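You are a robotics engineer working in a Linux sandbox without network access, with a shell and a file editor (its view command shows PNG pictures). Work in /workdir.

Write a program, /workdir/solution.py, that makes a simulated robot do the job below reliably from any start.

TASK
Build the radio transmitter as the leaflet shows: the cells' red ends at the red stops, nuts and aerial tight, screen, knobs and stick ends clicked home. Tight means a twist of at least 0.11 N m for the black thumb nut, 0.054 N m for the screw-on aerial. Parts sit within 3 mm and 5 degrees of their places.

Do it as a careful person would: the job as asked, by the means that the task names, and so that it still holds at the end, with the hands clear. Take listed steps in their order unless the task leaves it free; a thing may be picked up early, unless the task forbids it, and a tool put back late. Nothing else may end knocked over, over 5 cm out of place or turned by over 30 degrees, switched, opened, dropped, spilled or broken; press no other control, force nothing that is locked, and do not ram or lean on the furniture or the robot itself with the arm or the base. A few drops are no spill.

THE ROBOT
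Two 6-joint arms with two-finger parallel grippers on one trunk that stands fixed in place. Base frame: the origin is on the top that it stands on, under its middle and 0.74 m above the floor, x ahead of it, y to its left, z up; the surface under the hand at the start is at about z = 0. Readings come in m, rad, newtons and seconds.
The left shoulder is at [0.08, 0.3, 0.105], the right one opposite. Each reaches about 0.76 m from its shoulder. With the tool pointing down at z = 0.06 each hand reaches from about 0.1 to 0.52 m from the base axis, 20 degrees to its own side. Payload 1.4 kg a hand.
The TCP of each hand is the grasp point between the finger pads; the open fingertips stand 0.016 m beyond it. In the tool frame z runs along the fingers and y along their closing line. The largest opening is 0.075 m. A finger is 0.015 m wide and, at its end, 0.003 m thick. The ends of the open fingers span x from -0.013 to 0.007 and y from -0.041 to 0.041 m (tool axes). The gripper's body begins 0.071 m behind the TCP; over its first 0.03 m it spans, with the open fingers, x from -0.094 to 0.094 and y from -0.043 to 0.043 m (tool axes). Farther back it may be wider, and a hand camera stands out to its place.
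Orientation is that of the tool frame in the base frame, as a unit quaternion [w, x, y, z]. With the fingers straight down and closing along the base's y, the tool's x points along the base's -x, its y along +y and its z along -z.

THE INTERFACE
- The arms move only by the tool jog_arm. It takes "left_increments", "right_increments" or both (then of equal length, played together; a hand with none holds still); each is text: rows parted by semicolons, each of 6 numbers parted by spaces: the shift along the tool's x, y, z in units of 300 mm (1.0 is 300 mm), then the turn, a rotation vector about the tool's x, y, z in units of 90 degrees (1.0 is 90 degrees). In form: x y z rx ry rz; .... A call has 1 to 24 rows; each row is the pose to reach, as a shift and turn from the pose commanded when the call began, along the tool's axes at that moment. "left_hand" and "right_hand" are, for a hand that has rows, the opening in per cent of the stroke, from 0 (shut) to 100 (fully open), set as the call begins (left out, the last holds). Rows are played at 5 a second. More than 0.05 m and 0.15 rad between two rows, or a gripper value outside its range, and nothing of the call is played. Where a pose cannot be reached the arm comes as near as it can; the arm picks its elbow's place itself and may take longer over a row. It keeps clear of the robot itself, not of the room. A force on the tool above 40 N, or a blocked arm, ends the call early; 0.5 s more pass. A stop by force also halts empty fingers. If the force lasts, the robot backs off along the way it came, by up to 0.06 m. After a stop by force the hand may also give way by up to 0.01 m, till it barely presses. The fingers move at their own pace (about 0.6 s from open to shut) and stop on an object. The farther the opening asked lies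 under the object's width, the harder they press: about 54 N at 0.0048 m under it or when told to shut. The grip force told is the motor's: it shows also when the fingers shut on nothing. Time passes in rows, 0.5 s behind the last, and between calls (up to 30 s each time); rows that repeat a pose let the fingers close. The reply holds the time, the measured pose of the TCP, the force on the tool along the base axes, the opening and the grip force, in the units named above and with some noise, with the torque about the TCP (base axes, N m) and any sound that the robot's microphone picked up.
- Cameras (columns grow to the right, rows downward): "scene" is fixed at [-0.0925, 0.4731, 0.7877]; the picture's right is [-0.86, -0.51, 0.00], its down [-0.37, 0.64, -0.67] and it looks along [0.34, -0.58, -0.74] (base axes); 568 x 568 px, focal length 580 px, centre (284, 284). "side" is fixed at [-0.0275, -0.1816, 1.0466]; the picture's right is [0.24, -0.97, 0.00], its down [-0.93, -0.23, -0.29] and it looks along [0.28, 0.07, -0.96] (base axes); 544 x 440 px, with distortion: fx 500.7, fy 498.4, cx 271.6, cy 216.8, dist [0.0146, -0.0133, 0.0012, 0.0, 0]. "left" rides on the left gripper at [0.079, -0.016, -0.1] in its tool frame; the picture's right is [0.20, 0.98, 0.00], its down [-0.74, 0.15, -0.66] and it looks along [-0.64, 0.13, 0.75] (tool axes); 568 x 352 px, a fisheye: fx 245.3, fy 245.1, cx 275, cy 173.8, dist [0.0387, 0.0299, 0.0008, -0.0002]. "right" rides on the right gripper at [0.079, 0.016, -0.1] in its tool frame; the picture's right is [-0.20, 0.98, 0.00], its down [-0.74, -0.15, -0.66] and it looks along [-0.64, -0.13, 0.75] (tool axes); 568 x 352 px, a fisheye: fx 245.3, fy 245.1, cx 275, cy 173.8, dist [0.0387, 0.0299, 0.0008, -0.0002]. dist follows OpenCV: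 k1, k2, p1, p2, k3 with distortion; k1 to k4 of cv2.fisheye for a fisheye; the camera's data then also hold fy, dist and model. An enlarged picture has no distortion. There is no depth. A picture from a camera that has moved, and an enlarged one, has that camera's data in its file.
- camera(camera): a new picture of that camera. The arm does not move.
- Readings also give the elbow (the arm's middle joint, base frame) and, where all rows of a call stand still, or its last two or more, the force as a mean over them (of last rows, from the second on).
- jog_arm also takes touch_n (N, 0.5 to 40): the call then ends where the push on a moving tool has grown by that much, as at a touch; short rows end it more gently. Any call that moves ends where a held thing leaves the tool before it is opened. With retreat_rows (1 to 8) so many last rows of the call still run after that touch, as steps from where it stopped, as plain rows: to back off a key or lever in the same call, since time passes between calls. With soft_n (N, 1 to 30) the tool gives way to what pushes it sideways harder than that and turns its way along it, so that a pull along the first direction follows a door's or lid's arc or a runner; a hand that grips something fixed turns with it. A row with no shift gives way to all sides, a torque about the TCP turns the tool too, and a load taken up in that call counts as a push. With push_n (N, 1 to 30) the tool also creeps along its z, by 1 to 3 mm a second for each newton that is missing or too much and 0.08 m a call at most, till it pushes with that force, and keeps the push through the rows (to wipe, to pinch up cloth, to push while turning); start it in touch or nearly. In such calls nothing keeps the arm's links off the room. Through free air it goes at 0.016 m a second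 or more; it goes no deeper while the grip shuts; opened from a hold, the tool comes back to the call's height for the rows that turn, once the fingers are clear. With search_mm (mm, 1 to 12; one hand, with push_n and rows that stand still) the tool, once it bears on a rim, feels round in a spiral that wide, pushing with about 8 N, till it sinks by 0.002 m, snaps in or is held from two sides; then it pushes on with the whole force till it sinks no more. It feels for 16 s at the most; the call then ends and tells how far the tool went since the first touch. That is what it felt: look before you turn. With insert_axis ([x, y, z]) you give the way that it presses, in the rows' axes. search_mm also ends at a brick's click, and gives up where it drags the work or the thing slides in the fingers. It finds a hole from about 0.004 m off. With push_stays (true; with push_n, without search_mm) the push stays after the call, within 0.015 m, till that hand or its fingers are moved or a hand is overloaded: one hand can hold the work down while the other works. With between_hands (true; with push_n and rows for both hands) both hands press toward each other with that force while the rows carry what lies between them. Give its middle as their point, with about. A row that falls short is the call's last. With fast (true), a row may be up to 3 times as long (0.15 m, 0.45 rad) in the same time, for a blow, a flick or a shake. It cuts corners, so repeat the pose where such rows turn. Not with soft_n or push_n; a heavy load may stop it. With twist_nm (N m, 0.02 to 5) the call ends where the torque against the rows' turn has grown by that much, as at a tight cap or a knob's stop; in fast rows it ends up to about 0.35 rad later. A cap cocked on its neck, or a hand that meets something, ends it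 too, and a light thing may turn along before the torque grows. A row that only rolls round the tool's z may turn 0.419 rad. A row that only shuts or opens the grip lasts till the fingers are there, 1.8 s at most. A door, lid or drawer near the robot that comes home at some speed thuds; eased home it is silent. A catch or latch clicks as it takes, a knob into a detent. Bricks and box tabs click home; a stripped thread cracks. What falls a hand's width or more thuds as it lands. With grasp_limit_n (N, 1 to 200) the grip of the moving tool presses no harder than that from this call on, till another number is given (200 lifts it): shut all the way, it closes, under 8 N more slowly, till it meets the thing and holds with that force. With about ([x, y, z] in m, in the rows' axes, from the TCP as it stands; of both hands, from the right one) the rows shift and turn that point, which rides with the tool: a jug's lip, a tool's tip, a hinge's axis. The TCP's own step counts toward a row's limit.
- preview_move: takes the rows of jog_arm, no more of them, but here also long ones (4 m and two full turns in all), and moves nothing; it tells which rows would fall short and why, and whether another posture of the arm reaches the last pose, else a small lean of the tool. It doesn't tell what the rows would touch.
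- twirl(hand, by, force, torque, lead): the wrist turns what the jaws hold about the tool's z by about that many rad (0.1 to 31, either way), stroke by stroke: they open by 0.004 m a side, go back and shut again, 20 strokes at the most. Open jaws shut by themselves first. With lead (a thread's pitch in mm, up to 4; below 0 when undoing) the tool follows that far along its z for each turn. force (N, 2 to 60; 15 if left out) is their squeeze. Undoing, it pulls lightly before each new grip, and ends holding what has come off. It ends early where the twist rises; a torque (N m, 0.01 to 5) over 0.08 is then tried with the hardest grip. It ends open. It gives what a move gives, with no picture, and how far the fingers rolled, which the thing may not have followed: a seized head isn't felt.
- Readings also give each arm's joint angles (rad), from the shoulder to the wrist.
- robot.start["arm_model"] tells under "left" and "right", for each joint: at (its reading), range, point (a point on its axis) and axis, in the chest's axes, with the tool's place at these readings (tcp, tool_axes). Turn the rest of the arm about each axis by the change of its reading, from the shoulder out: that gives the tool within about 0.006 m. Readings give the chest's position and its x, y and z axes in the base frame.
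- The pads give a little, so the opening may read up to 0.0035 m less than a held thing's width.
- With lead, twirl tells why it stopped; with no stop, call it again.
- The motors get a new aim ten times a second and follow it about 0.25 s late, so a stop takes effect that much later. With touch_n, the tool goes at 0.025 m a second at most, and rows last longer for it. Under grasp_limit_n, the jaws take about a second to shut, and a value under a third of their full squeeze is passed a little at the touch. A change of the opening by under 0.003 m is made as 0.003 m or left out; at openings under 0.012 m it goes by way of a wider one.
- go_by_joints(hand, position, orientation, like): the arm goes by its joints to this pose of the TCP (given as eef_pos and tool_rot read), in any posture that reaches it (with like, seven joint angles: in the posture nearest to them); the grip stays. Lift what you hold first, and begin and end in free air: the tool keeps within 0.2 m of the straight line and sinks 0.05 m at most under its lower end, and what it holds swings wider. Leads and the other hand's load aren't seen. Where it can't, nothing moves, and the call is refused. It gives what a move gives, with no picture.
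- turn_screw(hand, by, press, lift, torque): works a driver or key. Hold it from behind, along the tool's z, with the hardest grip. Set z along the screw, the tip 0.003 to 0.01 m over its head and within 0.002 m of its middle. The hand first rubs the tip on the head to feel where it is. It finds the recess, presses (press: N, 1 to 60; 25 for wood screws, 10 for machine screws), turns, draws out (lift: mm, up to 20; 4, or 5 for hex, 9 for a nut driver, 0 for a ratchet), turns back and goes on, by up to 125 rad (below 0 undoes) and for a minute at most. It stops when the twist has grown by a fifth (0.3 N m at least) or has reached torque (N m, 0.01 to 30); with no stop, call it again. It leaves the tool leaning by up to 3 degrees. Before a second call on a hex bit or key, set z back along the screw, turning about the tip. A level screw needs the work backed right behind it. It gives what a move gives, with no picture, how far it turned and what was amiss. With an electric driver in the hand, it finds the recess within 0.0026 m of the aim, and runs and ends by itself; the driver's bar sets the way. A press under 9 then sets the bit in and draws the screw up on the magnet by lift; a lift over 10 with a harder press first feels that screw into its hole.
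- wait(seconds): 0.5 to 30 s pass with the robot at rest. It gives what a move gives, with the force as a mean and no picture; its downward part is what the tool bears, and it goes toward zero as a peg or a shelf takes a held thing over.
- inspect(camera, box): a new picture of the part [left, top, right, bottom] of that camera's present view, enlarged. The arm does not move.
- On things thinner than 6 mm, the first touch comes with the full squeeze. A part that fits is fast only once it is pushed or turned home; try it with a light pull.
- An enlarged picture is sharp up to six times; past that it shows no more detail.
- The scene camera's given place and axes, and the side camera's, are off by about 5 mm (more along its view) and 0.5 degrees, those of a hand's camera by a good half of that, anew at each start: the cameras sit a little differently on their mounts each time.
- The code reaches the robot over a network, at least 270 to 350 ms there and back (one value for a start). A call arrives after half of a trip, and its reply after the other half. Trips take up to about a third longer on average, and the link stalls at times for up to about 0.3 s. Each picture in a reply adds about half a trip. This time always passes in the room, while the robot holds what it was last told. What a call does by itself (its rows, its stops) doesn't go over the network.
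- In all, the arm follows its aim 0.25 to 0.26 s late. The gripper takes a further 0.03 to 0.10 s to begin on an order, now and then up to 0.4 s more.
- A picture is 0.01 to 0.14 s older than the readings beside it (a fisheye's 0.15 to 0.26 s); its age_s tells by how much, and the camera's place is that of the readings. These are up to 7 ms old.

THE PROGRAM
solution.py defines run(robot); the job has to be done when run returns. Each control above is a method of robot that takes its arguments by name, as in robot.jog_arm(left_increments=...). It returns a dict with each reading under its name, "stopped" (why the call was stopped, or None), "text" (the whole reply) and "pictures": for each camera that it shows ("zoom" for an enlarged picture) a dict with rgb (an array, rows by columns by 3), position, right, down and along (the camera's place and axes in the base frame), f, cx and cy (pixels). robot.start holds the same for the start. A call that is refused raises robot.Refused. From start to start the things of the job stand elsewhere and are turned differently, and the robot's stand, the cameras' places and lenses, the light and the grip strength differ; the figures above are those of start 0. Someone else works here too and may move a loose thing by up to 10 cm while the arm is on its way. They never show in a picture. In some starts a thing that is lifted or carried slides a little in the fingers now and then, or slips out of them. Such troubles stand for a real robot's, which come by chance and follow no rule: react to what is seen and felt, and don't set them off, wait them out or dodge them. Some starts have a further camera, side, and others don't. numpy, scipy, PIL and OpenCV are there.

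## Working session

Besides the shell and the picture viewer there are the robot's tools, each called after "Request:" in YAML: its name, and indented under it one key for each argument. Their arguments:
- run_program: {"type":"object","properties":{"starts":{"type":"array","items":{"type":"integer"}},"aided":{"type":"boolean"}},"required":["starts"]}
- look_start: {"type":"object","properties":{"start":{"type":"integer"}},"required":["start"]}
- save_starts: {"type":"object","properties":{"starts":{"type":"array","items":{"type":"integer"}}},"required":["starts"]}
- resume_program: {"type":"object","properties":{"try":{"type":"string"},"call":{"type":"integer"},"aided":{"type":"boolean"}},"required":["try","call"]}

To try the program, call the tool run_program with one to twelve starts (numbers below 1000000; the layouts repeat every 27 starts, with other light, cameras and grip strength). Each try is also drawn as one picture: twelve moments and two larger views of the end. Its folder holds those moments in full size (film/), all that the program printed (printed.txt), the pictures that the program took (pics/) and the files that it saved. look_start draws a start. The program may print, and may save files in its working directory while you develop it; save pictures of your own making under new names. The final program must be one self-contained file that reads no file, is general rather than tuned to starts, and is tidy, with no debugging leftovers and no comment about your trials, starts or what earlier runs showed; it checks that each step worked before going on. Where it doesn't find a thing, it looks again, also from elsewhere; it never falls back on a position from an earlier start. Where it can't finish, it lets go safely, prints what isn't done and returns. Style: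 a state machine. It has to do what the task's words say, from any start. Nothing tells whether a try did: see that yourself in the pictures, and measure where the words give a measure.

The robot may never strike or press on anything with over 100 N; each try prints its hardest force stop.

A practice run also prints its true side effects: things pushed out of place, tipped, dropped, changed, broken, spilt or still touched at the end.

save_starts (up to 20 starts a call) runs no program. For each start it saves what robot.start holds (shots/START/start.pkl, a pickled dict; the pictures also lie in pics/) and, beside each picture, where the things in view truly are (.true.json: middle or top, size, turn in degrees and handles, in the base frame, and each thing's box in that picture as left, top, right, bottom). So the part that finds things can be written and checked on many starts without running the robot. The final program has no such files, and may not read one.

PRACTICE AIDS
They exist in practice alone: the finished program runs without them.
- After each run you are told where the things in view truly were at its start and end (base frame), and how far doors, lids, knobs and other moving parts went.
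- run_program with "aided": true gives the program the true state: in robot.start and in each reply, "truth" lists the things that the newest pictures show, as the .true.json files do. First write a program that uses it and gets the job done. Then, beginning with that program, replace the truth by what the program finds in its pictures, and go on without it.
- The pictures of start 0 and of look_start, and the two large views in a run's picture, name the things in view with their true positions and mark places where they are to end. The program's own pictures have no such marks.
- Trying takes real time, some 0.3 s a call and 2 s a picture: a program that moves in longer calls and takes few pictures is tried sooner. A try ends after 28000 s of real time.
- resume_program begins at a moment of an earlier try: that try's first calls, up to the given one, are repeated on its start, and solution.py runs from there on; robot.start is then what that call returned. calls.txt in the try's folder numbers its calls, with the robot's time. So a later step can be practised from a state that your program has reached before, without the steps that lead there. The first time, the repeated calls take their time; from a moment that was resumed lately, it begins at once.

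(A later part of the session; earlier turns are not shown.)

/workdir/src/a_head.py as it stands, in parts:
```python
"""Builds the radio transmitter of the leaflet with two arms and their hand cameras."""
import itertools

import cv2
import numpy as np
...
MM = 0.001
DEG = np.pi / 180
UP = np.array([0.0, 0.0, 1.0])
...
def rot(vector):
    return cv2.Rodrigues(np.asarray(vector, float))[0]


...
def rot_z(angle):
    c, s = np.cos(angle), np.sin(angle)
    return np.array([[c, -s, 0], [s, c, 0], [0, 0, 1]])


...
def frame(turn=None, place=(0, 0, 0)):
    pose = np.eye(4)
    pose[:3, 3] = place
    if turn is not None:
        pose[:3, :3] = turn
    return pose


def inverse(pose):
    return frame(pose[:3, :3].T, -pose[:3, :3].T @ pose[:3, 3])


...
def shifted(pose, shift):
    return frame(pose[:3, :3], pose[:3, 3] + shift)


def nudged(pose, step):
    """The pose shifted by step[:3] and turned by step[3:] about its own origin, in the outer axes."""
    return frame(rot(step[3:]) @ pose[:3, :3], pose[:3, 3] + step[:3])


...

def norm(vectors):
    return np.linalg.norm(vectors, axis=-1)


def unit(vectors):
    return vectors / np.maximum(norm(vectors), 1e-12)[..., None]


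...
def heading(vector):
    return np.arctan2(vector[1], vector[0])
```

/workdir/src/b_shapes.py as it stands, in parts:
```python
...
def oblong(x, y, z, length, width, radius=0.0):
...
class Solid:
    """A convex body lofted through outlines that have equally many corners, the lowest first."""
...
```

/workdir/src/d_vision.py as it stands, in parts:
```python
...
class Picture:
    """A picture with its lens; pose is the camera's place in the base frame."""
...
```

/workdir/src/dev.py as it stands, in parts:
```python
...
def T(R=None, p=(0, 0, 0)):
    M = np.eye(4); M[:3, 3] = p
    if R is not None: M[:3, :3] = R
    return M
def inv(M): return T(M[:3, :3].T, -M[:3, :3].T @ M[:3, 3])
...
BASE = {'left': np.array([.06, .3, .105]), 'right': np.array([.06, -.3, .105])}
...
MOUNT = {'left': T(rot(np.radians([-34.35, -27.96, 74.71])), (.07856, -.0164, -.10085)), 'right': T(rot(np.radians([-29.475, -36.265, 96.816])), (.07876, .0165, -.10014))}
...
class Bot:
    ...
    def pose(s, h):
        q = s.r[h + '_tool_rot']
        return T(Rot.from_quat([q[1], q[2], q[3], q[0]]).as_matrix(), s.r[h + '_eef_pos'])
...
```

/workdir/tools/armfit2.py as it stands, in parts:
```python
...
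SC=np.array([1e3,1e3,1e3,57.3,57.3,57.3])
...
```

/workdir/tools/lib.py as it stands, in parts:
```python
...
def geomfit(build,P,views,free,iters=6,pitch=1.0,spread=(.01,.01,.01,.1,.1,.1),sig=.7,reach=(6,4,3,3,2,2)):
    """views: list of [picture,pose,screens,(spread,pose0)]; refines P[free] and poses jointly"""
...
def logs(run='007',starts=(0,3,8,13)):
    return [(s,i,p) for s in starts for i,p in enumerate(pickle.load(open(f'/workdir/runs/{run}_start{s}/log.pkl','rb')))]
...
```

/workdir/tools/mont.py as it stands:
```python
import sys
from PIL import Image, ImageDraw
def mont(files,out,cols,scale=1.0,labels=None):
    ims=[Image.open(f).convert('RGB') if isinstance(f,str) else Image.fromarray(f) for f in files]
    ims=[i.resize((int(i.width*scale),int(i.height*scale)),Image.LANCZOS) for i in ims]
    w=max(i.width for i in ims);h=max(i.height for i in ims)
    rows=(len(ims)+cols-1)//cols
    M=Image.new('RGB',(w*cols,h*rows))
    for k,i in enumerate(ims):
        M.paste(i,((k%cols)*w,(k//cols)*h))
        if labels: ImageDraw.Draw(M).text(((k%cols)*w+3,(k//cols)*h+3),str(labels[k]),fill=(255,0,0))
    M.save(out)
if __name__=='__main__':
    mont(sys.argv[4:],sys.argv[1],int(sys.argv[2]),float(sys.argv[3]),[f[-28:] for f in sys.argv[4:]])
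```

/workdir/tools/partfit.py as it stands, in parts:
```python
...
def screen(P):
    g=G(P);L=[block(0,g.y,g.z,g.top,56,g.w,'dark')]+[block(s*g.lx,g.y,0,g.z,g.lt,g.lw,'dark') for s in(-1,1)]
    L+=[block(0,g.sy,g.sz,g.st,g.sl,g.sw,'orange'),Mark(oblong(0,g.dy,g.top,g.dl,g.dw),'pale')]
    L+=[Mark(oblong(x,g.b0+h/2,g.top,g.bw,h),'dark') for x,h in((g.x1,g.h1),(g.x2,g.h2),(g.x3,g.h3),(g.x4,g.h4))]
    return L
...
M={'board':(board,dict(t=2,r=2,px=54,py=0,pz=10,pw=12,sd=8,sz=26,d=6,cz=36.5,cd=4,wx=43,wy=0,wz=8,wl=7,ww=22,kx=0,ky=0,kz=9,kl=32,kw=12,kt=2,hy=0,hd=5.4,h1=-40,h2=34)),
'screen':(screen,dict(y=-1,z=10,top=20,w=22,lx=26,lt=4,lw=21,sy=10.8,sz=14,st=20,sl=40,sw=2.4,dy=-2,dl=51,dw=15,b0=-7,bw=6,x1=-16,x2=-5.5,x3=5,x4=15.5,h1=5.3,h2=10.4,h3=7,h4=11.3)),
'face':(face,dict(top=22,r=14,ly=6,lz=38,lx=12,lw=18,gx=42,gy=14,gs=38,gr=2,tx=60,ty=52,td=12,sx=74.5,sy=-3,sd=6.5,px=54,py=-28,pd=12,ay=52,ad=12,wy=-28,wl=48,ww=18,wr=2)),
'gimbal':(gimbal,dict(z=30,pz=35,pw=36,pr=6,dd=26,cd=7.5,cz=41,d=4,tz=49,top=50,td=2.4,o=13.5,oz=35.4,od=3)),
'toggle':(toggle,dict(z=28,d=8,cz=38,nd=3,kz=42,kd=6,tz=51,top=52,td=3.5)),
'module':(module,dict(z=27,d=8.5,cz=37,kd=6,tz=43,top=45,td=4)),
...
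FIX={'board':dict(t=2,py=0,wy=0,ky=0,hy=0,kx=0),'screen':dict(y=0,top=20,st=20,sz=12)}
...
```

View /workdir/view/a.png

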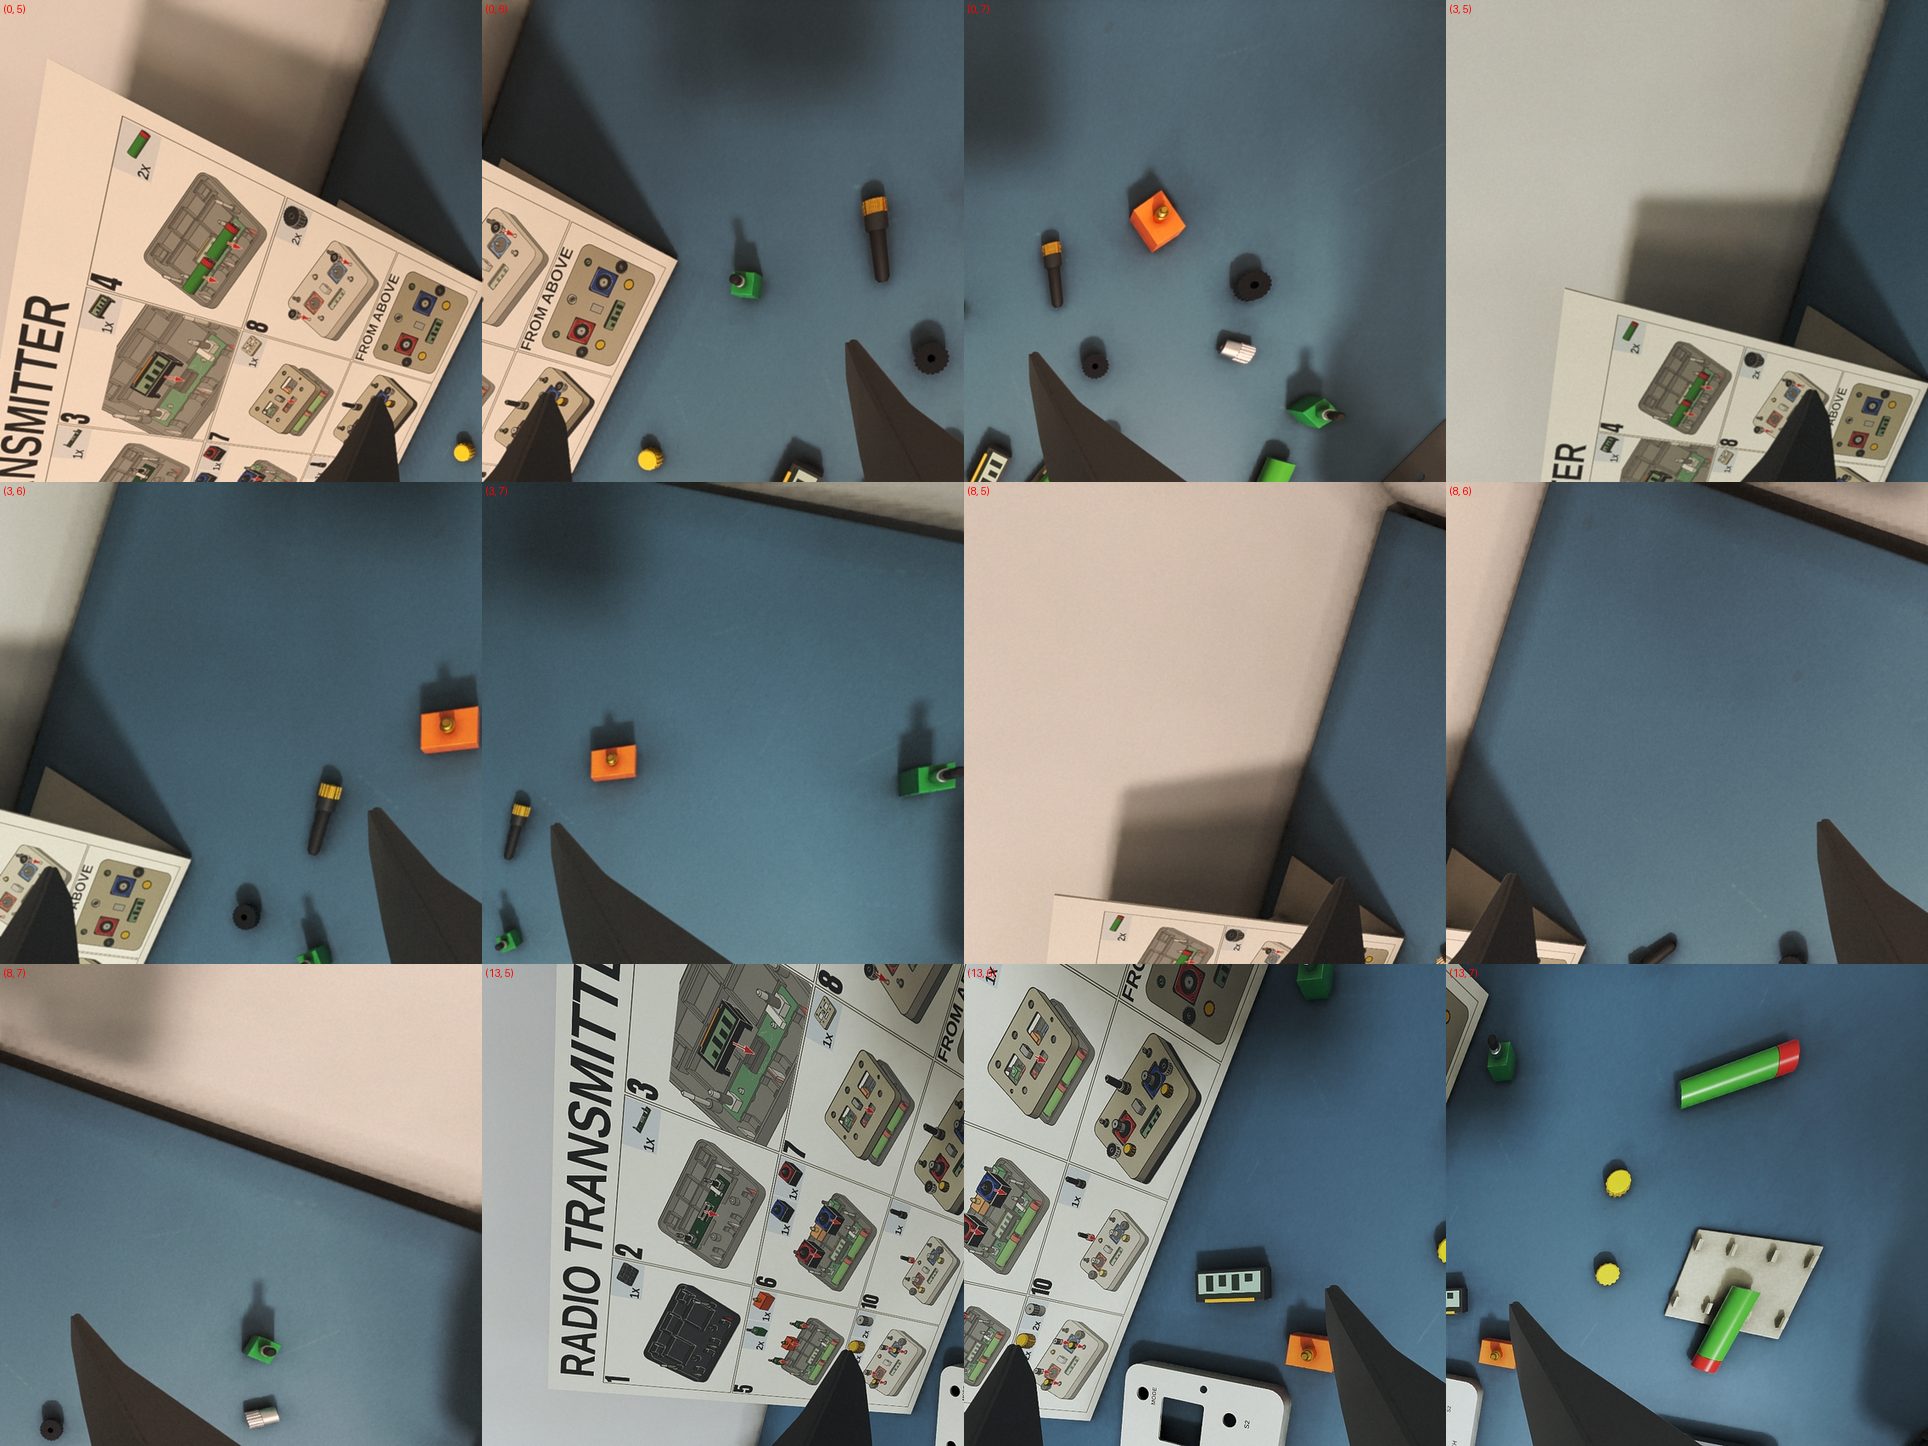

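```bash
cd /workdir; export OMP_NUM_THREADS=1 OPENBLAS_NUM_THREADS=1; cat > /tmp/v.py <<'E'
import sys; sys.path.insert(0,'/workdir/tools')
from lib import *
L=[p for t,i,p in logs(starts=(8,)) if p['cam']=='right' and isinstance(p['tag'],dict)]
for p in L: print(p['tag']['name'][:10],p['reading']['time_s'],np.array(p['reading']['right_eef_pos']),np.array(p['reading']['right_joint angles'])[:6].round(1))
E
python /tmp/v.py; sed -n 20,45p runs/007_start8/calls.txt | tr '\n' ';'
```

```text
radio modu 73.3 [ 0.168 -0.099  0.088] [ 0.9 -0.4  0.   2.3  0.8  1.2]
radio modu 79.7 [ 0.171 -0.066  0.1  ] [1.  0.1 0.  1.8 1.2 1.4]
radio modu 83.9 [ 0.182 -0.066  0.084] [0.7 0.2 0.  2.  1.2 1.1]
toggle uni 91.8 [ 0.21  -0.153  0.118] [ 0.8 -0.4  0.   2.2  1.   1.5]
toggle uni 96.5 [ 0.238 -0.122  0.086] [ 0.7 -0.   0.   2.   1.   1.5]
toggle uni 101.2 [ 0.265 -0.135  0.087] [0.4 0.3 0.  1.7 1.4 1.3]
green roun 107.5 [ 0.246 -0.012  0.097] [0.9 0.2 0.  1.7 1.  1.3]
green roun 112.8 [ 0.247 -0.005  0.085] [0.9 0.4 0.  1.4 1.3 1.6]
green roun 119.3 [ 0.237 -0.018  0.096] [0.6 0.1 0.  2.  0.9 1.1]
toggle uni 127.0 [ 0.222 -0.288  0.093] [ 0.1 -0.5  0.   2.3  1.1  1.8]
toggle uni 131.7 [ 0.246 -0.305  0.113] [ 0.  -0.2  0.   2.   1.3  1.6]
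toggle uni 134.9 [ 0.264 -0.303  0.097] [0.1 0.2 0.  1.8 1.4 1.6]
green roun 140.7 [ 0.294 -0.048  0.103] [0.8 0.2 0.  1.7 1.1 1.3]
green roun 148.9 [ 0.283 -0.004  0.095] [0.8 0.6 0.  1.3 1.4 1.6]
green roun 154.0 [ 0.295 -0.022  0.105] [0.6 0.3 0.  1.7 1.1 1.1]
black thum 162.5 [ 0.275 -0.156  0.088] [ 0.4 -0.3  0.   2.2  0.8  1.1]
black thum 167.7 [ 0.28  -0.135  0.108] [0.6 0.1 0.  1.8 1.1 1.5]
black thum 172.0 [ 0.28  -0.112  0.085] [0.8 0.4 0.  1.5 1.4 1.7]
silver sti 180.0 [ 0.284 -0.174  0.088] [0.5 0.  0.  1.9 1.2 1.8]
silver sti 188.3 [ 0.28  -0.187  0.086] [ 0.7 -0.2  0.   2.1  1.1  1.6]
silver sti 193.6 [ 0.28  -0.146  0.088] [0.9 0.3 0.  1.7 1.4 1.8]
black thum 199.3 [ 0.367 -0.167  0.093] [0.3 0.3 0.  1.6 1.2 1.2]
black thum 204.7 [ 0.38  -0.147  0.09 ] [0.5 0.5 0.  1.3 1.4 1.5]
black thum 212.4 [ 0.358 -0.155  0.087] [0.2 0.2 0.  1.8 1.1 1.4]
silver sti 220.2 [ 0.185 -0.254  0.095] [ 0.4 -0.8  0.   2.4  1.1  1.7]
silver sti 221.9 [ 0.185 -0.254  0.095] [ 0.4 -0.8  0.   2.4  1.1  1.7]
silver sti 228.9 [ 0.232 -0.266  0.089] [-0.  -0.   0.   2.1  1.3  1.5]
20 42.7 s jog_arm;21 46.4 s jog_arm;22 46.8 s camera;23 47.4 s inspect;24 48.0 s inspect;25 48.6 s inspect;26 54.6 s jog_arm;27 58.1 s jog_arm;28 58.5 s camera;29 59.1 s inspect;30 59.6 s inspect;31 60.2 s inspect;32 65.7 s jog_arm;33 71.4 s jog_arm;34 73.3 s jog_arm;35 73.8 s inspect;36 79.7 s jog_arm;37 80.0 s inspect;38 83.9 s jog_arm;39 84.3 s inspect;40 90.4 s jog_arm;41 91.8 s jog_arm;42 92.2 s inspect;43 96.5 s jog_arm;44 97.0 s inspect;45 101.2 s jog_arm;
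```

View /workdir/runs/007_start8/film.png

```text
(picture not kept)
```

```bash
cd /workdir; export OMP_NUM_THREADS=1 OPENBLAS_NUM_THREADS=1
python - <<'E'
import pickle,numpy as np
S=[pickle.load(open(f'/workdir/shots/{s}/start.pkl','rb')) for s in range(27)]
print(list(S[0].keys()))
print(np.array([s['chest position'] for s in S]).std(0),np.array([s['chest position'] for s in S]).mean(0))
print(str(S[0]['arm_model']['left'])[:900])
print(np.array([s['pictures']['scene']['position'] for s in S]).round(2).tolist())
print({(s['pictures'][h]['rgb'].shape,round(s['pictures'][h]['f'])) for s in S for h in('left','right')})
E
cat > src/e_arm.py <<'E'


# ---------------------------------------------------------------- the arms and how far their readings are off

SHOULDER, UPPER_ARM, FOREARM, WRIST, TOOL = 0.02, 0.264, (-0.06, 0, 0.245), 0.074, (0.044, 0, 0.1664)
LINKS = ((2, (0, 0, 0)), (1, (SHOULDER, 0, 0)), (1, (0, 0, UPPER_ARM)), (1, FOREARM), (0, (0, 0, WRIST)), (2, (0, 0, 0)))
LIMITS = np.array([[-2.58, 2.58], [-1.536, 2.059], [0.035, 3.054], [-1.536, 1.536], [-1.536, 1.536], [-2.059, 2.059]])
MASSES = ((1, 1.47, (0, 0, 0.13)), (2, 1.0, (-0.05, 0, 0.12)), (3, 0.47, (0, 0, 0.05)), (4, 0.4, (0, 0, 0.02)),
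          (5, 0.7, (0.01, 0, 0.07)))
DOWN = np.diag([-1.0, 1.0, -1.0])
FINGERTIP = 16 * MM
PLAY = 0.1 * DEG


def chain(joints):
    """The frames of the six links and of the tool, seen from the arm's foot, for rows of joint angles."""
    joints = np.atleast_2d(joints)
    frames = np.tile(np.eye(4), (7, len(joints), 1, 1))
    for number, (axis, offset) in enumerate(LINKS):
        first, second, step = (axis + 1) % 3, (axis + 2) % 3, frames[number]
        step[:, first, first] = step[:, second, second] = np.cos(joints[:, number])
        step[:, second, first] = np.sin(joints[:, number])
        step[:, first, second] = -step[:, second, first]
        step[:, :3, 3] = offset
        if number:
            frames[number] = frames[number - 1] @ step
    frames[6] = frames[5] @ frame(None, TOOL)
    return frames


def joint_axes(frames):
    return np.array([frames[number, :, :3, axis] for number, (axis, _) in enumerate(LINKS)])


def weight_torques(frames):
    torques = np.zeros(frames.shape[1:2] + (6,))
    axes = joint_axes(frames)
    for link, mass, centre in MASSES:
        lever = frames[link, :, :3, :3] @ centre + frames[link, :, :3, 3] - frames[:link + 1, :, :3, 3]
        moment = lever[..., 0] * axes[:link + 1, :, 1] - lever[..., 1] * axes[:link + 1, :, 0]
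        torques[:, :link + 1] += 9.81 * mass * moment.T
    return torques


def joints_for(pose):
    """The joint angles for a tool pose seen from the arm's foot; the arm is stretched if it is too far."""
    wrist = pose[:3, 3] - pose[:3, :3] @ TOOL
    swing = heading(wrist)
    turn = rot_z(-swing) @ pose[:3, :3]
    pitch = math.atan2(turn[0, 2], turn[2, 2]) % (2 * np.pi)
    out = math.hypot(wrist[0], wrist[1]) - SHOULDER - WRIST * math.sin(pitch)
    up = wrist[2] - WRIST * math.cos(pitch)
    forearm = math.hypot(FOREARM[0], FOREARM[2])
    cosine = (out ** 2 + up ** 2 - UPPER_ARM ** 2 - forearm ** 2) / (2 * UPPER_ARM * forearm)
    bend = math.acos(min(max(cosine, -1), 1))
    shoulder = math.atan2(out, up) - math.atan2(forearm * math.sin(bend), UPPER_ARM + forearm * math.cos(bend))
    elbow = bend + math.atan2(-FOREARM[0], FOREARM[2])
    return np.array([swing, shoulder, elbow, pitch - shoulder - elbow, -math.asin(min(max(turn[1, 2], -1), 1)),
                     math.atan2(turn[1, 0], turn[1, 1])])


def joint_room(joints):
    """How far, in rad, the arm is from a joint's stop or from being stretched."""
    return min((joints - LIMITS[:, 0]).min(), (LIMITS[:, 1] - joints).min(), (joints[2] - 0.45) / 2)


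class Arm:
    """Turns the motors' readings into true poses and back.

    The errors are the joints' offsets, their sag under weight, the shift and tilt of the arm's foot,
    and the shift and turn of the camera about the fingertips.
    """

    USUAL = np.r_[np.zeros(6), np.array([0, 0.06, -0.08, 0.55, 0.85, 0.1]) * DEG, 0, 0, -3 * MM, 0, -0.9 * DEG, np.zeros(6)]
    SPREAD = np.r_[np.array([0.6, 0.8, 1.5, 2.5, 2.0, 2.0, 0.01, 0.06, 0.15, 0.3, 0.4, 0.15]) * DEG,
                   np.array([10, 3, 2]) * MM, [0.4 * DEG] * 2, [0.25 * MM] * 3, [0.3 * DEG] * 3]

    def __init__(self, foot, mount):
        self.foot, self.mount, self.errors = np.array(foot), mount, self.USUAL.copy()

    def stand(self):
        return frame(rot([*self.errors[15:17], 0]), self.foot + self.errors[12:15])

    def camera(self):
        """The camera's pose in the tool frame."""
        tips = frame(None, [0, 0, FINGERTIP])
        return nudged(tips, self.errors[17:]) @ inverse(tips) @ self.mount

    def give(self, joints, play=0.0):
        """How far the links stand from where the motors are."""
        give = self.errors[:6] + self.errors[6:12] * weight_torques(chain(joints))
        give[:, 0] += play
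        return give

    def links(self, joints, play=0.0):
        return self.stand() @ chain(joints + self.give(joints, play))

    def joints(self, pose, play=0.0):
        """The motors' angles that bring the tool to a true pose."""
        links = joints_for(inverse(self.stand()) @ pose)
        return links - self.give(links - self.errors[:6], play)[0]

    def rough_joints(self, pose):
        return joints_for(inverse(self.stand()) @ pose) - self.errors[:6]

    def rates(self, joints, frames, points):
        """How points that the camera carries along shift and turn with each error."""
        count, tool = len(points), frames[6]
        tips = tool[:, :3, 3] + FINGERTIP * tool[:, :3, 2]
        outer, own = np.tile(np.eye(3)[:, None], (1, count, 1)), tool[:, :3, :3].transpose(2, 0, 1)

        def turning(axes, pivots):
            return np.concatenate([np.cross(axes, points - pivots), axes], 2)

        def shifting(axes):
            return np.concatenate([axes, 0 * axes], 2)

        by_joints = turning(joint_axes(frames), frames[:6, :, :3, 3])
        return np.concatenate([by_joints, by_joints * weight_torques(chain(joints)).T[..., None], shifting(outer),
                               turning(outer[:2], self.foot), shifting(own), turning(own, tips)]).transpose(1, 2, 0)


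class Calibration:
    """Finds the arms' errors from sightings of things that stand upright on the table."""

    def __init__(self, arms):
        self.arms, self.sightings, self.spots = arms, {arm: [] for arm in arms}, []
        self.doubt = np.diag(np.tile(Arm.SPREAD, len(arms)) ** 2)

    def new_spot(self, pose):
        self.spots.append([pose[0, 3], pose[1, 3], heading(pose[:3, 0])])
        return len(self.spots) - 1

    def add(self, arm, joints, play, spot, seen, doubt):
        """Notes a thing's pose and its covariance, both in the camera's frame."""
        self.sightings[arm].append((joints, play, spot, seen, doubt))

    def errors_of(self, arm):
        first = len(Arm.SPREAD) * self.arms.index(arm)
        return np.arange(first, first + len(Arm.SPREAD))

    def doubt_at(self, arm, joints, point):
        """The covariance of a pose at that point, as the arm's camera would report it."""
        rates = arm.rates(joints, arm.links(joints), point[None])[0]
        return rates @ self.doubt[np.ix_(*[self.errors_of(arm)] * 2)] @ rates.T

    def solve(self, rounds=2):
        shared = len(Arm.SPREAD) * len(self.arms)
        for _ in range(rounds):
            prior = np.r_[np.tile(Arm.SPREAD, len(self.arms)) ** -2, np.ones(3 * len(self.spots))]
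            normal, pull = np.diag(prior), np.zeros(len(prior))
            for arm in self.arms:
                own = self.errors_of(arm)
                pull[own] = (Arm.USUAL - arm.errors) * prior[own]
                for spot, rates, weight, miss in self.misses(arm):
                    columns = np.r_[own, shared + 3 * spot + np.arange(3)]
                    rates = np.c_[rates, -np.eye(6)[:, [0, 1, 5]]]
                    weighted = rates.T @ weight / (1 + miss @ weight @ miss / 25)
                    normal[np.ix_(columns, columns)] += weighted @ rates
                    pull[columns] += weighted @ miss
            doubt = np.linalg.inv(normal)
            step, self.doubt = doubt @ pull, doubt[:shared, :shared]
            for arm in self.arms:
                arm.errors = arm.errors + step[self.errors_of(arm)]
            self.spots = list(np.reshape(self.spots, (-1, 3)) + step[shared:].reshape(-1, 3))

    def misses(self, arm):
        if not self.sightings[arm]:
            return []
        joints, play, spots, seen, doubts = map(np.array, zip(*self.sightings[arm]))
        frames = arm.links(joints, play)
        cameras = frames[6] @ arm.camera()
        poses, standing = cameras @ seen, np.array(self.spots)[spots]
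        turns = Rotation.from_rotvec(standing[:, 2:] * UP) * Rotation.from_matrix(poses[:, :3, :3]).inv()
        misses = np.c_[standing * [1, 1, 0] - poses[:, :3, 3], turns.as_rotvec()]
        axes = np.array([both_axes(camera) for camera in cameras])
        weights = np.linalg.inv(axes @ doubts @ axes.transpose(0, 2, 1))
        return zip(spots, arm.rates(joints, frames, poses[:, :3, 3]), weights, misses)
E
python - <<'E'
s=open('/workdir/src/a_head.py').read()
s=s.replace("import itertools\n","import itertools\nimport math\n")
s=s.replace("def norm(vectors):",'''def both_axes(pose):
    """The matrix that takes a step from the pose's own axes to the outer ones."""
    return np.kron(np.eye(2), pose[:3, :3])


def norm(vectors):''')
s=s.replace("    return np.arctan2(vector[1], vector[0])","    return math.atan2(vector[1], vector[0])")
open('/workdir/src/a_head.py','w').write(s)
E
cat > tools/refit.py <<'E'
from partfit import *
sys.path.insert(0,'/workdir/src'); import dev, shellfit
O=pickle.load(open('/workdir/view/obs2.pkl','rb'));A={(s,i):p for s,i,p in logs()}
store=pickle.load(open('/workdir/view/P.pkl','rb'));SC=np.array([1e3,1e3,1e3,57.3,57.3,57.3])
def rd(r,h): qq=r[h+'_tool_rot'];return frame(Rotation.from_quat(qq[1:]+qq[:1]).as_matrix(),r[h+'_eef_pos'])
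Arm.SPREAD[17:20]=.0025
for s in (0,3,8,13):
    arms={h:Arm(dev.BASE[h],dev.MOUNT[h]) for h in dev.BASE};cal=Calibration(list(arms.values()));ids={};prev={}
    Q=sorted([o for o in O if o['s']==s],key=lambda o:o['i'])
    for o in Q:
        h=o['cam'];o['q']=q=joints_for(shifted(rd(o['reading'],h),-dev.BASE[h]));o['play']=-PLAY*np.tanh((q[0]-prev.get(h,q[0]))/.02);prev[h]=q[0]
        if o['score']<.66 or o['n'] not in('back','face','board','gimbal','toggle','module'): continue
        key=(o['n'],str(o['tag']['centre']))
        if key not in ids: ids[key]=cal.new_spot(o['truth'])
        big=o['n'] in('back','face','board');ray=unit(o['pose'][:3,3]-o['campose'][:3,3])
        cov=np.linalg.inv(o['W']+1e-3*np.eye(6))*.5+np.diag(np.array([.2,.2,.2,*[.06 if big else .5]*3])/SC)**2;cov[:3,:3]+=np.outer(ray,ray)*(.0002 if big else .001)**2
        B=both_axes(o['campose']);cal.add(arms[h],q,o['play'],ids[key],inverse(o['campose'])@o['pose'],B.T@cov@B)
    t0=time.time();cal.solve(25);print(s,(time.time()-t0)/25,[np.median(np.abs([m[3]*SC for m in cal.misses(a)]),0).round(2) for a in arms.values()])
    for o in Q:
        a=arms[o['cam']];o['true']=a.links(o['q'],o['play'])[6,0]@a.camera()
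    print(np.array([np.array(cal.spots[j][:2])*1e3-np.array(eval(k[1])[:2])*1e3 for k,j in ids.items()]).round(1).tolist())
pickle.dump(O,open('/workdir/view/obs3.pkl','wb'))
E
cd tools; python refit.py
```

```text
['stopped', 'text', 'time_s', 'left_eef_pos', 'left_tool_rot', 'left_force', 'left_torque', 'left_opening', 'left_grip_force', 'left_joint angles', 'left_elbow', 'right_eef_pos', 'right_tool_rot', 'right_force', 'right_torque', 'right_opening', 'right_grip_force', 'right_joint angles', 'right_elbow', 'chest position', 'chest axes', 'pictures', 'arm_model']
[9.44262873e-05 1.11971974e-04 8.60662966e-05] [ 1.85185185e-05 -7.40740741e-06  1.05000000e-01]
{'at': [0.00611, 0.43616, 0.0, 1.35019, 1.383, 1.56626, 0.00716], 'range': [[-2.58309, 3.01942], [-1.53589, 2.05949], [0.0, 0.0], [0.03491, 3.05433], [-1.53589, 1.53589], [0.03491, 3.10669], [-2.05949, 2.05949]], 'point': [[0.06, 0.3, -0.0409], [0.08, 0.2999, 0.0], [0.08, 0.2999, 0.0], [0.1915, 0.2992, 0.2393], [0.4437, 0.2976, 0.2455], [0.4811, 0.2974, 0.1705], [0.4406, 0.2975, 0.1363]], 'axis': [[0.0, 0.0, -1.0], [0.0061, 1.0, 0.0], [0.0, 0.0, 0.0], [0.0061, 1.0, 0.0], [0.0061, 1.0, 0.0], [0.9996, -0.0061, -0.0277], [0.0278, 0.0043, 0.9996]], 'slides': [False, False, False, False, False, False, False], 'tcp': [0.393, 0.2969, 0.0065], 'tool_axes': [[-0.9996, -0.0011, 0.0278], [-0.0012, 1.0, -0.0043], [-0.0278, -0.0043, -0.9996]]}
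[[-0.09, 0.47, 0.79], [-0.19, -0.03, 1.36], [-0.04, 0.47, 0.88], [0.54, 0.62, 0.92], [-0.21, -0.38, 0.96], [-0.11, -0.32, 0.95], [-0.0, 0.45, 0.93], [0.05, -0.0, 1.09], [-0.4, 1.34, 1.14], [0.23, 0.91, 0.65], [0.1, 0.07, 1.09], [-0.31, 0.55, 1.21], [-0.0, 0.09, 1.06], [-0.19, -0.64, 0.93], [0.32, 0.99, 0.67], [0.59, -0.32, 0.92], [-0.2, -0.35, 0.92], [-0.18, -0.7, 0.99], [-0.36, 0.58, 1.19], [0.12, 0.91, 0.72], [-0.09, 0.3, 0.93], [0.05, -0.2, 1.04], [-0.21, -0.29, 0.94], [0.09, 0.46, 0.91], [0.37, 1.02, 0.66], [-0.25, 0.3, 0.91], [-0.17, 0.63, 0.85]]
{((352, 568, 3), 245)}
0 0.0037520503997802734 [array([0.2 , 0.17, 0.23, 0.17, 0.05, 0.08]), array([0.11, 0.34, 0.39, 0.24, 0.13, 0.03])]
[[-4.5, -2.6], [-8.9, -8.1], [-5.4, -6.5], [-5.3, -6.6], [-6.4, -9.1], [-5.3, -6.0], [-4.3, -6.8], [-2.6, -4.0]]
3 0.0035585212707519532 [array([0.23, 0.19, 0.23, 0.08, 0.16, 0.06]), array([0.14, 0.22, 0.25, 0.05, 0.12, 0.11])]
[[2.1, -5.9], [4.0, -5.8], [1.1, -5.2], [8.4, -4.0], [10.6, -5.0], [13.0, -5.1], [11.4, -3.8], [10.7, -4.0]]
8 0.0038892364501953124 [array([0.21, 0.22, 0.28, 0.15, 0.1 , 0.05]), array([0.13, 0.13, 0.19, 0.22, 0.19, 0.08])]
[[0.6, 2.1], [0.3, 1.5], [-0.3, 1.0], [-2.0, 1.8], [-3.2, 2.7], [-4.5, 3.0], [-2.4, 3.8], [-4.5, 2.1]]
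13 0.0031500911712646486 [array([0.16, 0.13, 0.26, 0.1 , 0.22, 0.06]), array([0.2 , 0.08, 0.24, 0.14, 0.18, 0.07])]
[[-3.4, 3.2], [-2.6, 5.5], [-2.1, 5.4], [-0.3, 6.4], [-4.4, 2.9], [2.0, 3.4], [-5.9, 3.9], [-8.5, 3.0]]
```

```bash
cd /workdir/tools; export OMP_NUM_THREADS=1 OPENBLAS_NUM_THREADS=1; cat > refit2.py <<'E'
from partfit import *
import shellfit
O=pickle.load(open('/workdir/view/obs3.pkl','rb'));A={(s,i):p for s,i,p in logs()}
store=pickle.load(open('/workdir/view/P.pkl','rb'))
M['screen']=(lambda P:[Solid([oblong(0,0,P['z'],P['L'],P['w']),oblong(0,0,P['top']-.8,P['L'],P['w']),oblong(0,0,P['top'],P['L']-1.6,P['w']-1.6)],'dark')]+screen(P)[1:],0)
store['screen'].setdefault('L',56)
FIX['screen']=dict(y=0,sz=12,top=20,st=20)
for n in sys.argv[1:]:
    V=[];zs=[]
    for o in O:
        if o['n']!=n or o['score']<.55: continue
        pic=Picture(A[o['s'],o['i']]);pic.pose=o['true'];pose=o['true']@inverse(o['campose'])@o['pose'];eye=pic.pose[:3,3]
        z0={'cell':.009,'stick':.006}.get(n,0)
        if n=='cell' and o['tag']['centre'][2]>.0095: continue
        zs.append((pose[2,3]-z0)*1e3);p=eye+(pose[:3,3]-eye)*(eye[2]-z0)/(eye[2]-pose[2,3])
        if n in('cell','stick'): p0=frame(pose[:3,:3],p);sp=(.003,.003,.0004 if n=='cell' else .0006,.05,.05,.05)
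        else: p0=frame(rot_z(heading(pose[:3,0])),p);sp=(.003,.003,.0003,.002,.002,.03)
        V.append([pic,p0,(),(sp,p0)])
    print(n,'z',np.median(zs).round(2),np.std(zs).round(2))
    P=store[n];P=geomfit(M[n][0],P,V,[k for k in P if k not in FIX.get(n,{})],iters=8,pitch=.7,reach=(4,3,3,2));store[n]=P
pickle.dump(store,open('/workdir/view/P2.pkl','wb'))
E
python refit2.py board screen face gimbal toggle module nut knob stick cell | sed 's/([0-9.]*)//g'
```

```text
board z 0.05 0.21
r=2.23 px=53.92 pz=10.36 pw=12.72 sd=8.09 sz=26.23 d=5.85 cz=36.44 cd=3.75 wx=41.88 wz=7.63 wl=7.06 ww=21.97 kz=10.04 kl=31.07 kw=12.15 kt=1.96 hd=5.56 h1=-39.93 h2=33.95 score 0.824 12
screen z -3.29 1.03
z=9.95 w=22.45 lx=25.13 lt=4.82 lw=20.17 sy=11.71 sl=39.96 sw=2.54 dy=-1.19 dl=49.99 dw=15.21 b0=-7.20 bw=5.94 x1=-15.92 x2=-5.53 x3=4.99 x4=15.49 h1=5.68 h2=11.73 h3=8.46 h4=11.74 L=55.82 score 0.75 13
face z 0.05 0.2
top=22.81 r=13.98 ly=5.97 lz=37.58 lx=12.10 lw=19.69 gx=41.88 gy=13.88 gs=38.12 gr=2.82 tx=59.88 ty=51.78 td=10.90 sx=74.37 sy=-3.03 sd=5.75 px=53.90 py=-28.00 pd=11.08 ay=50.80 ad=11.32 wy=-27.97 wl=49.26 ww=18.12 wr=2.93 score 0.85 12
gimbal z 0.08 0.52
z=28.29 pz=33.25 pw=35.11 pr=5.99 dd=26.75 cd=8.05 cz=39.81 d=4.01 tz=48.31 top=49.34 td=2.21 o=13.00 oz=33.53 od=2.95 score 0.784 23
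toggle z 0.04 0.9
z=27.05 d=7.99 cz=36.34 nd=3.51 kz=40.95 kd=6.55 tz=49.54 top=50.97 td=3.79 score 0.77 20
module z 0.29 0.33
z=25.23 d=8.92 cz=35.35 kd=5.97 tz=42.33 top=44.26 td=3.99 score 0.818 15
nut z -4.12 0.97
d=13.22 z=8.57 D=21.59 h=5.59 score 0.594 22
knob z 1.17 0.77
D=17.93 z=11.39 d=16.76 cz=13.67 top=14.73 td=14.72 score 0.714 10
stick z -1.11 7.79
d=12.02 z=10.45 D=13.53 top=20.82 h=5.26 th=2.13 score 0.643 18
cell z -2.62 0.59
L=64.48 d=17.96 z=22.09 D=17.93 h=7.96 th=13.69 score 0.842 6
```

```bash
cd /workdir; ls; ls src tools runs; wc -l src/*.py tools/*.py
```

```text
pics
runs
shots
solution.py
src
start0
tools
view
runs:
003_start1
004_start1
004_start2
004_start3
005_start1
006_start1
006_start10
006_start6
006_start7
007_start0
007_start13
007_start3
007_start8

src:
__pycache__
a_head.py
b_shapes.py
d_vision.py
dev.py
e_arm.py

tools:
armfit.py
armfit2.py
fingerfit.py
lib.py
mont.py
obs2.py
partfit.py
rect.py
refit.py
refit2.py
shellfit.py
shellfit2.py
shellfit3.py
   89 src/a_head.py
  135 src/b_shapes.py
  157 src/d_vision.py
  118 src/dev.py
  178 src/e_arm.py
   37 tools/armfit.py
   63 tools/armfit2.py
   27 tools/fingerfit.py
   44 tools/lib.py
   14 tools/mont.py
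   11 tools/obs2.py
   79 tools/partfit.py
   16 tools/rect.py
   22 tools/refit.py
   21 tools/refit2.py
   33 tools/shellfit.py
   10 tools/shellfit2.py
   14 tools/shellfit3.py
 1068 total
```

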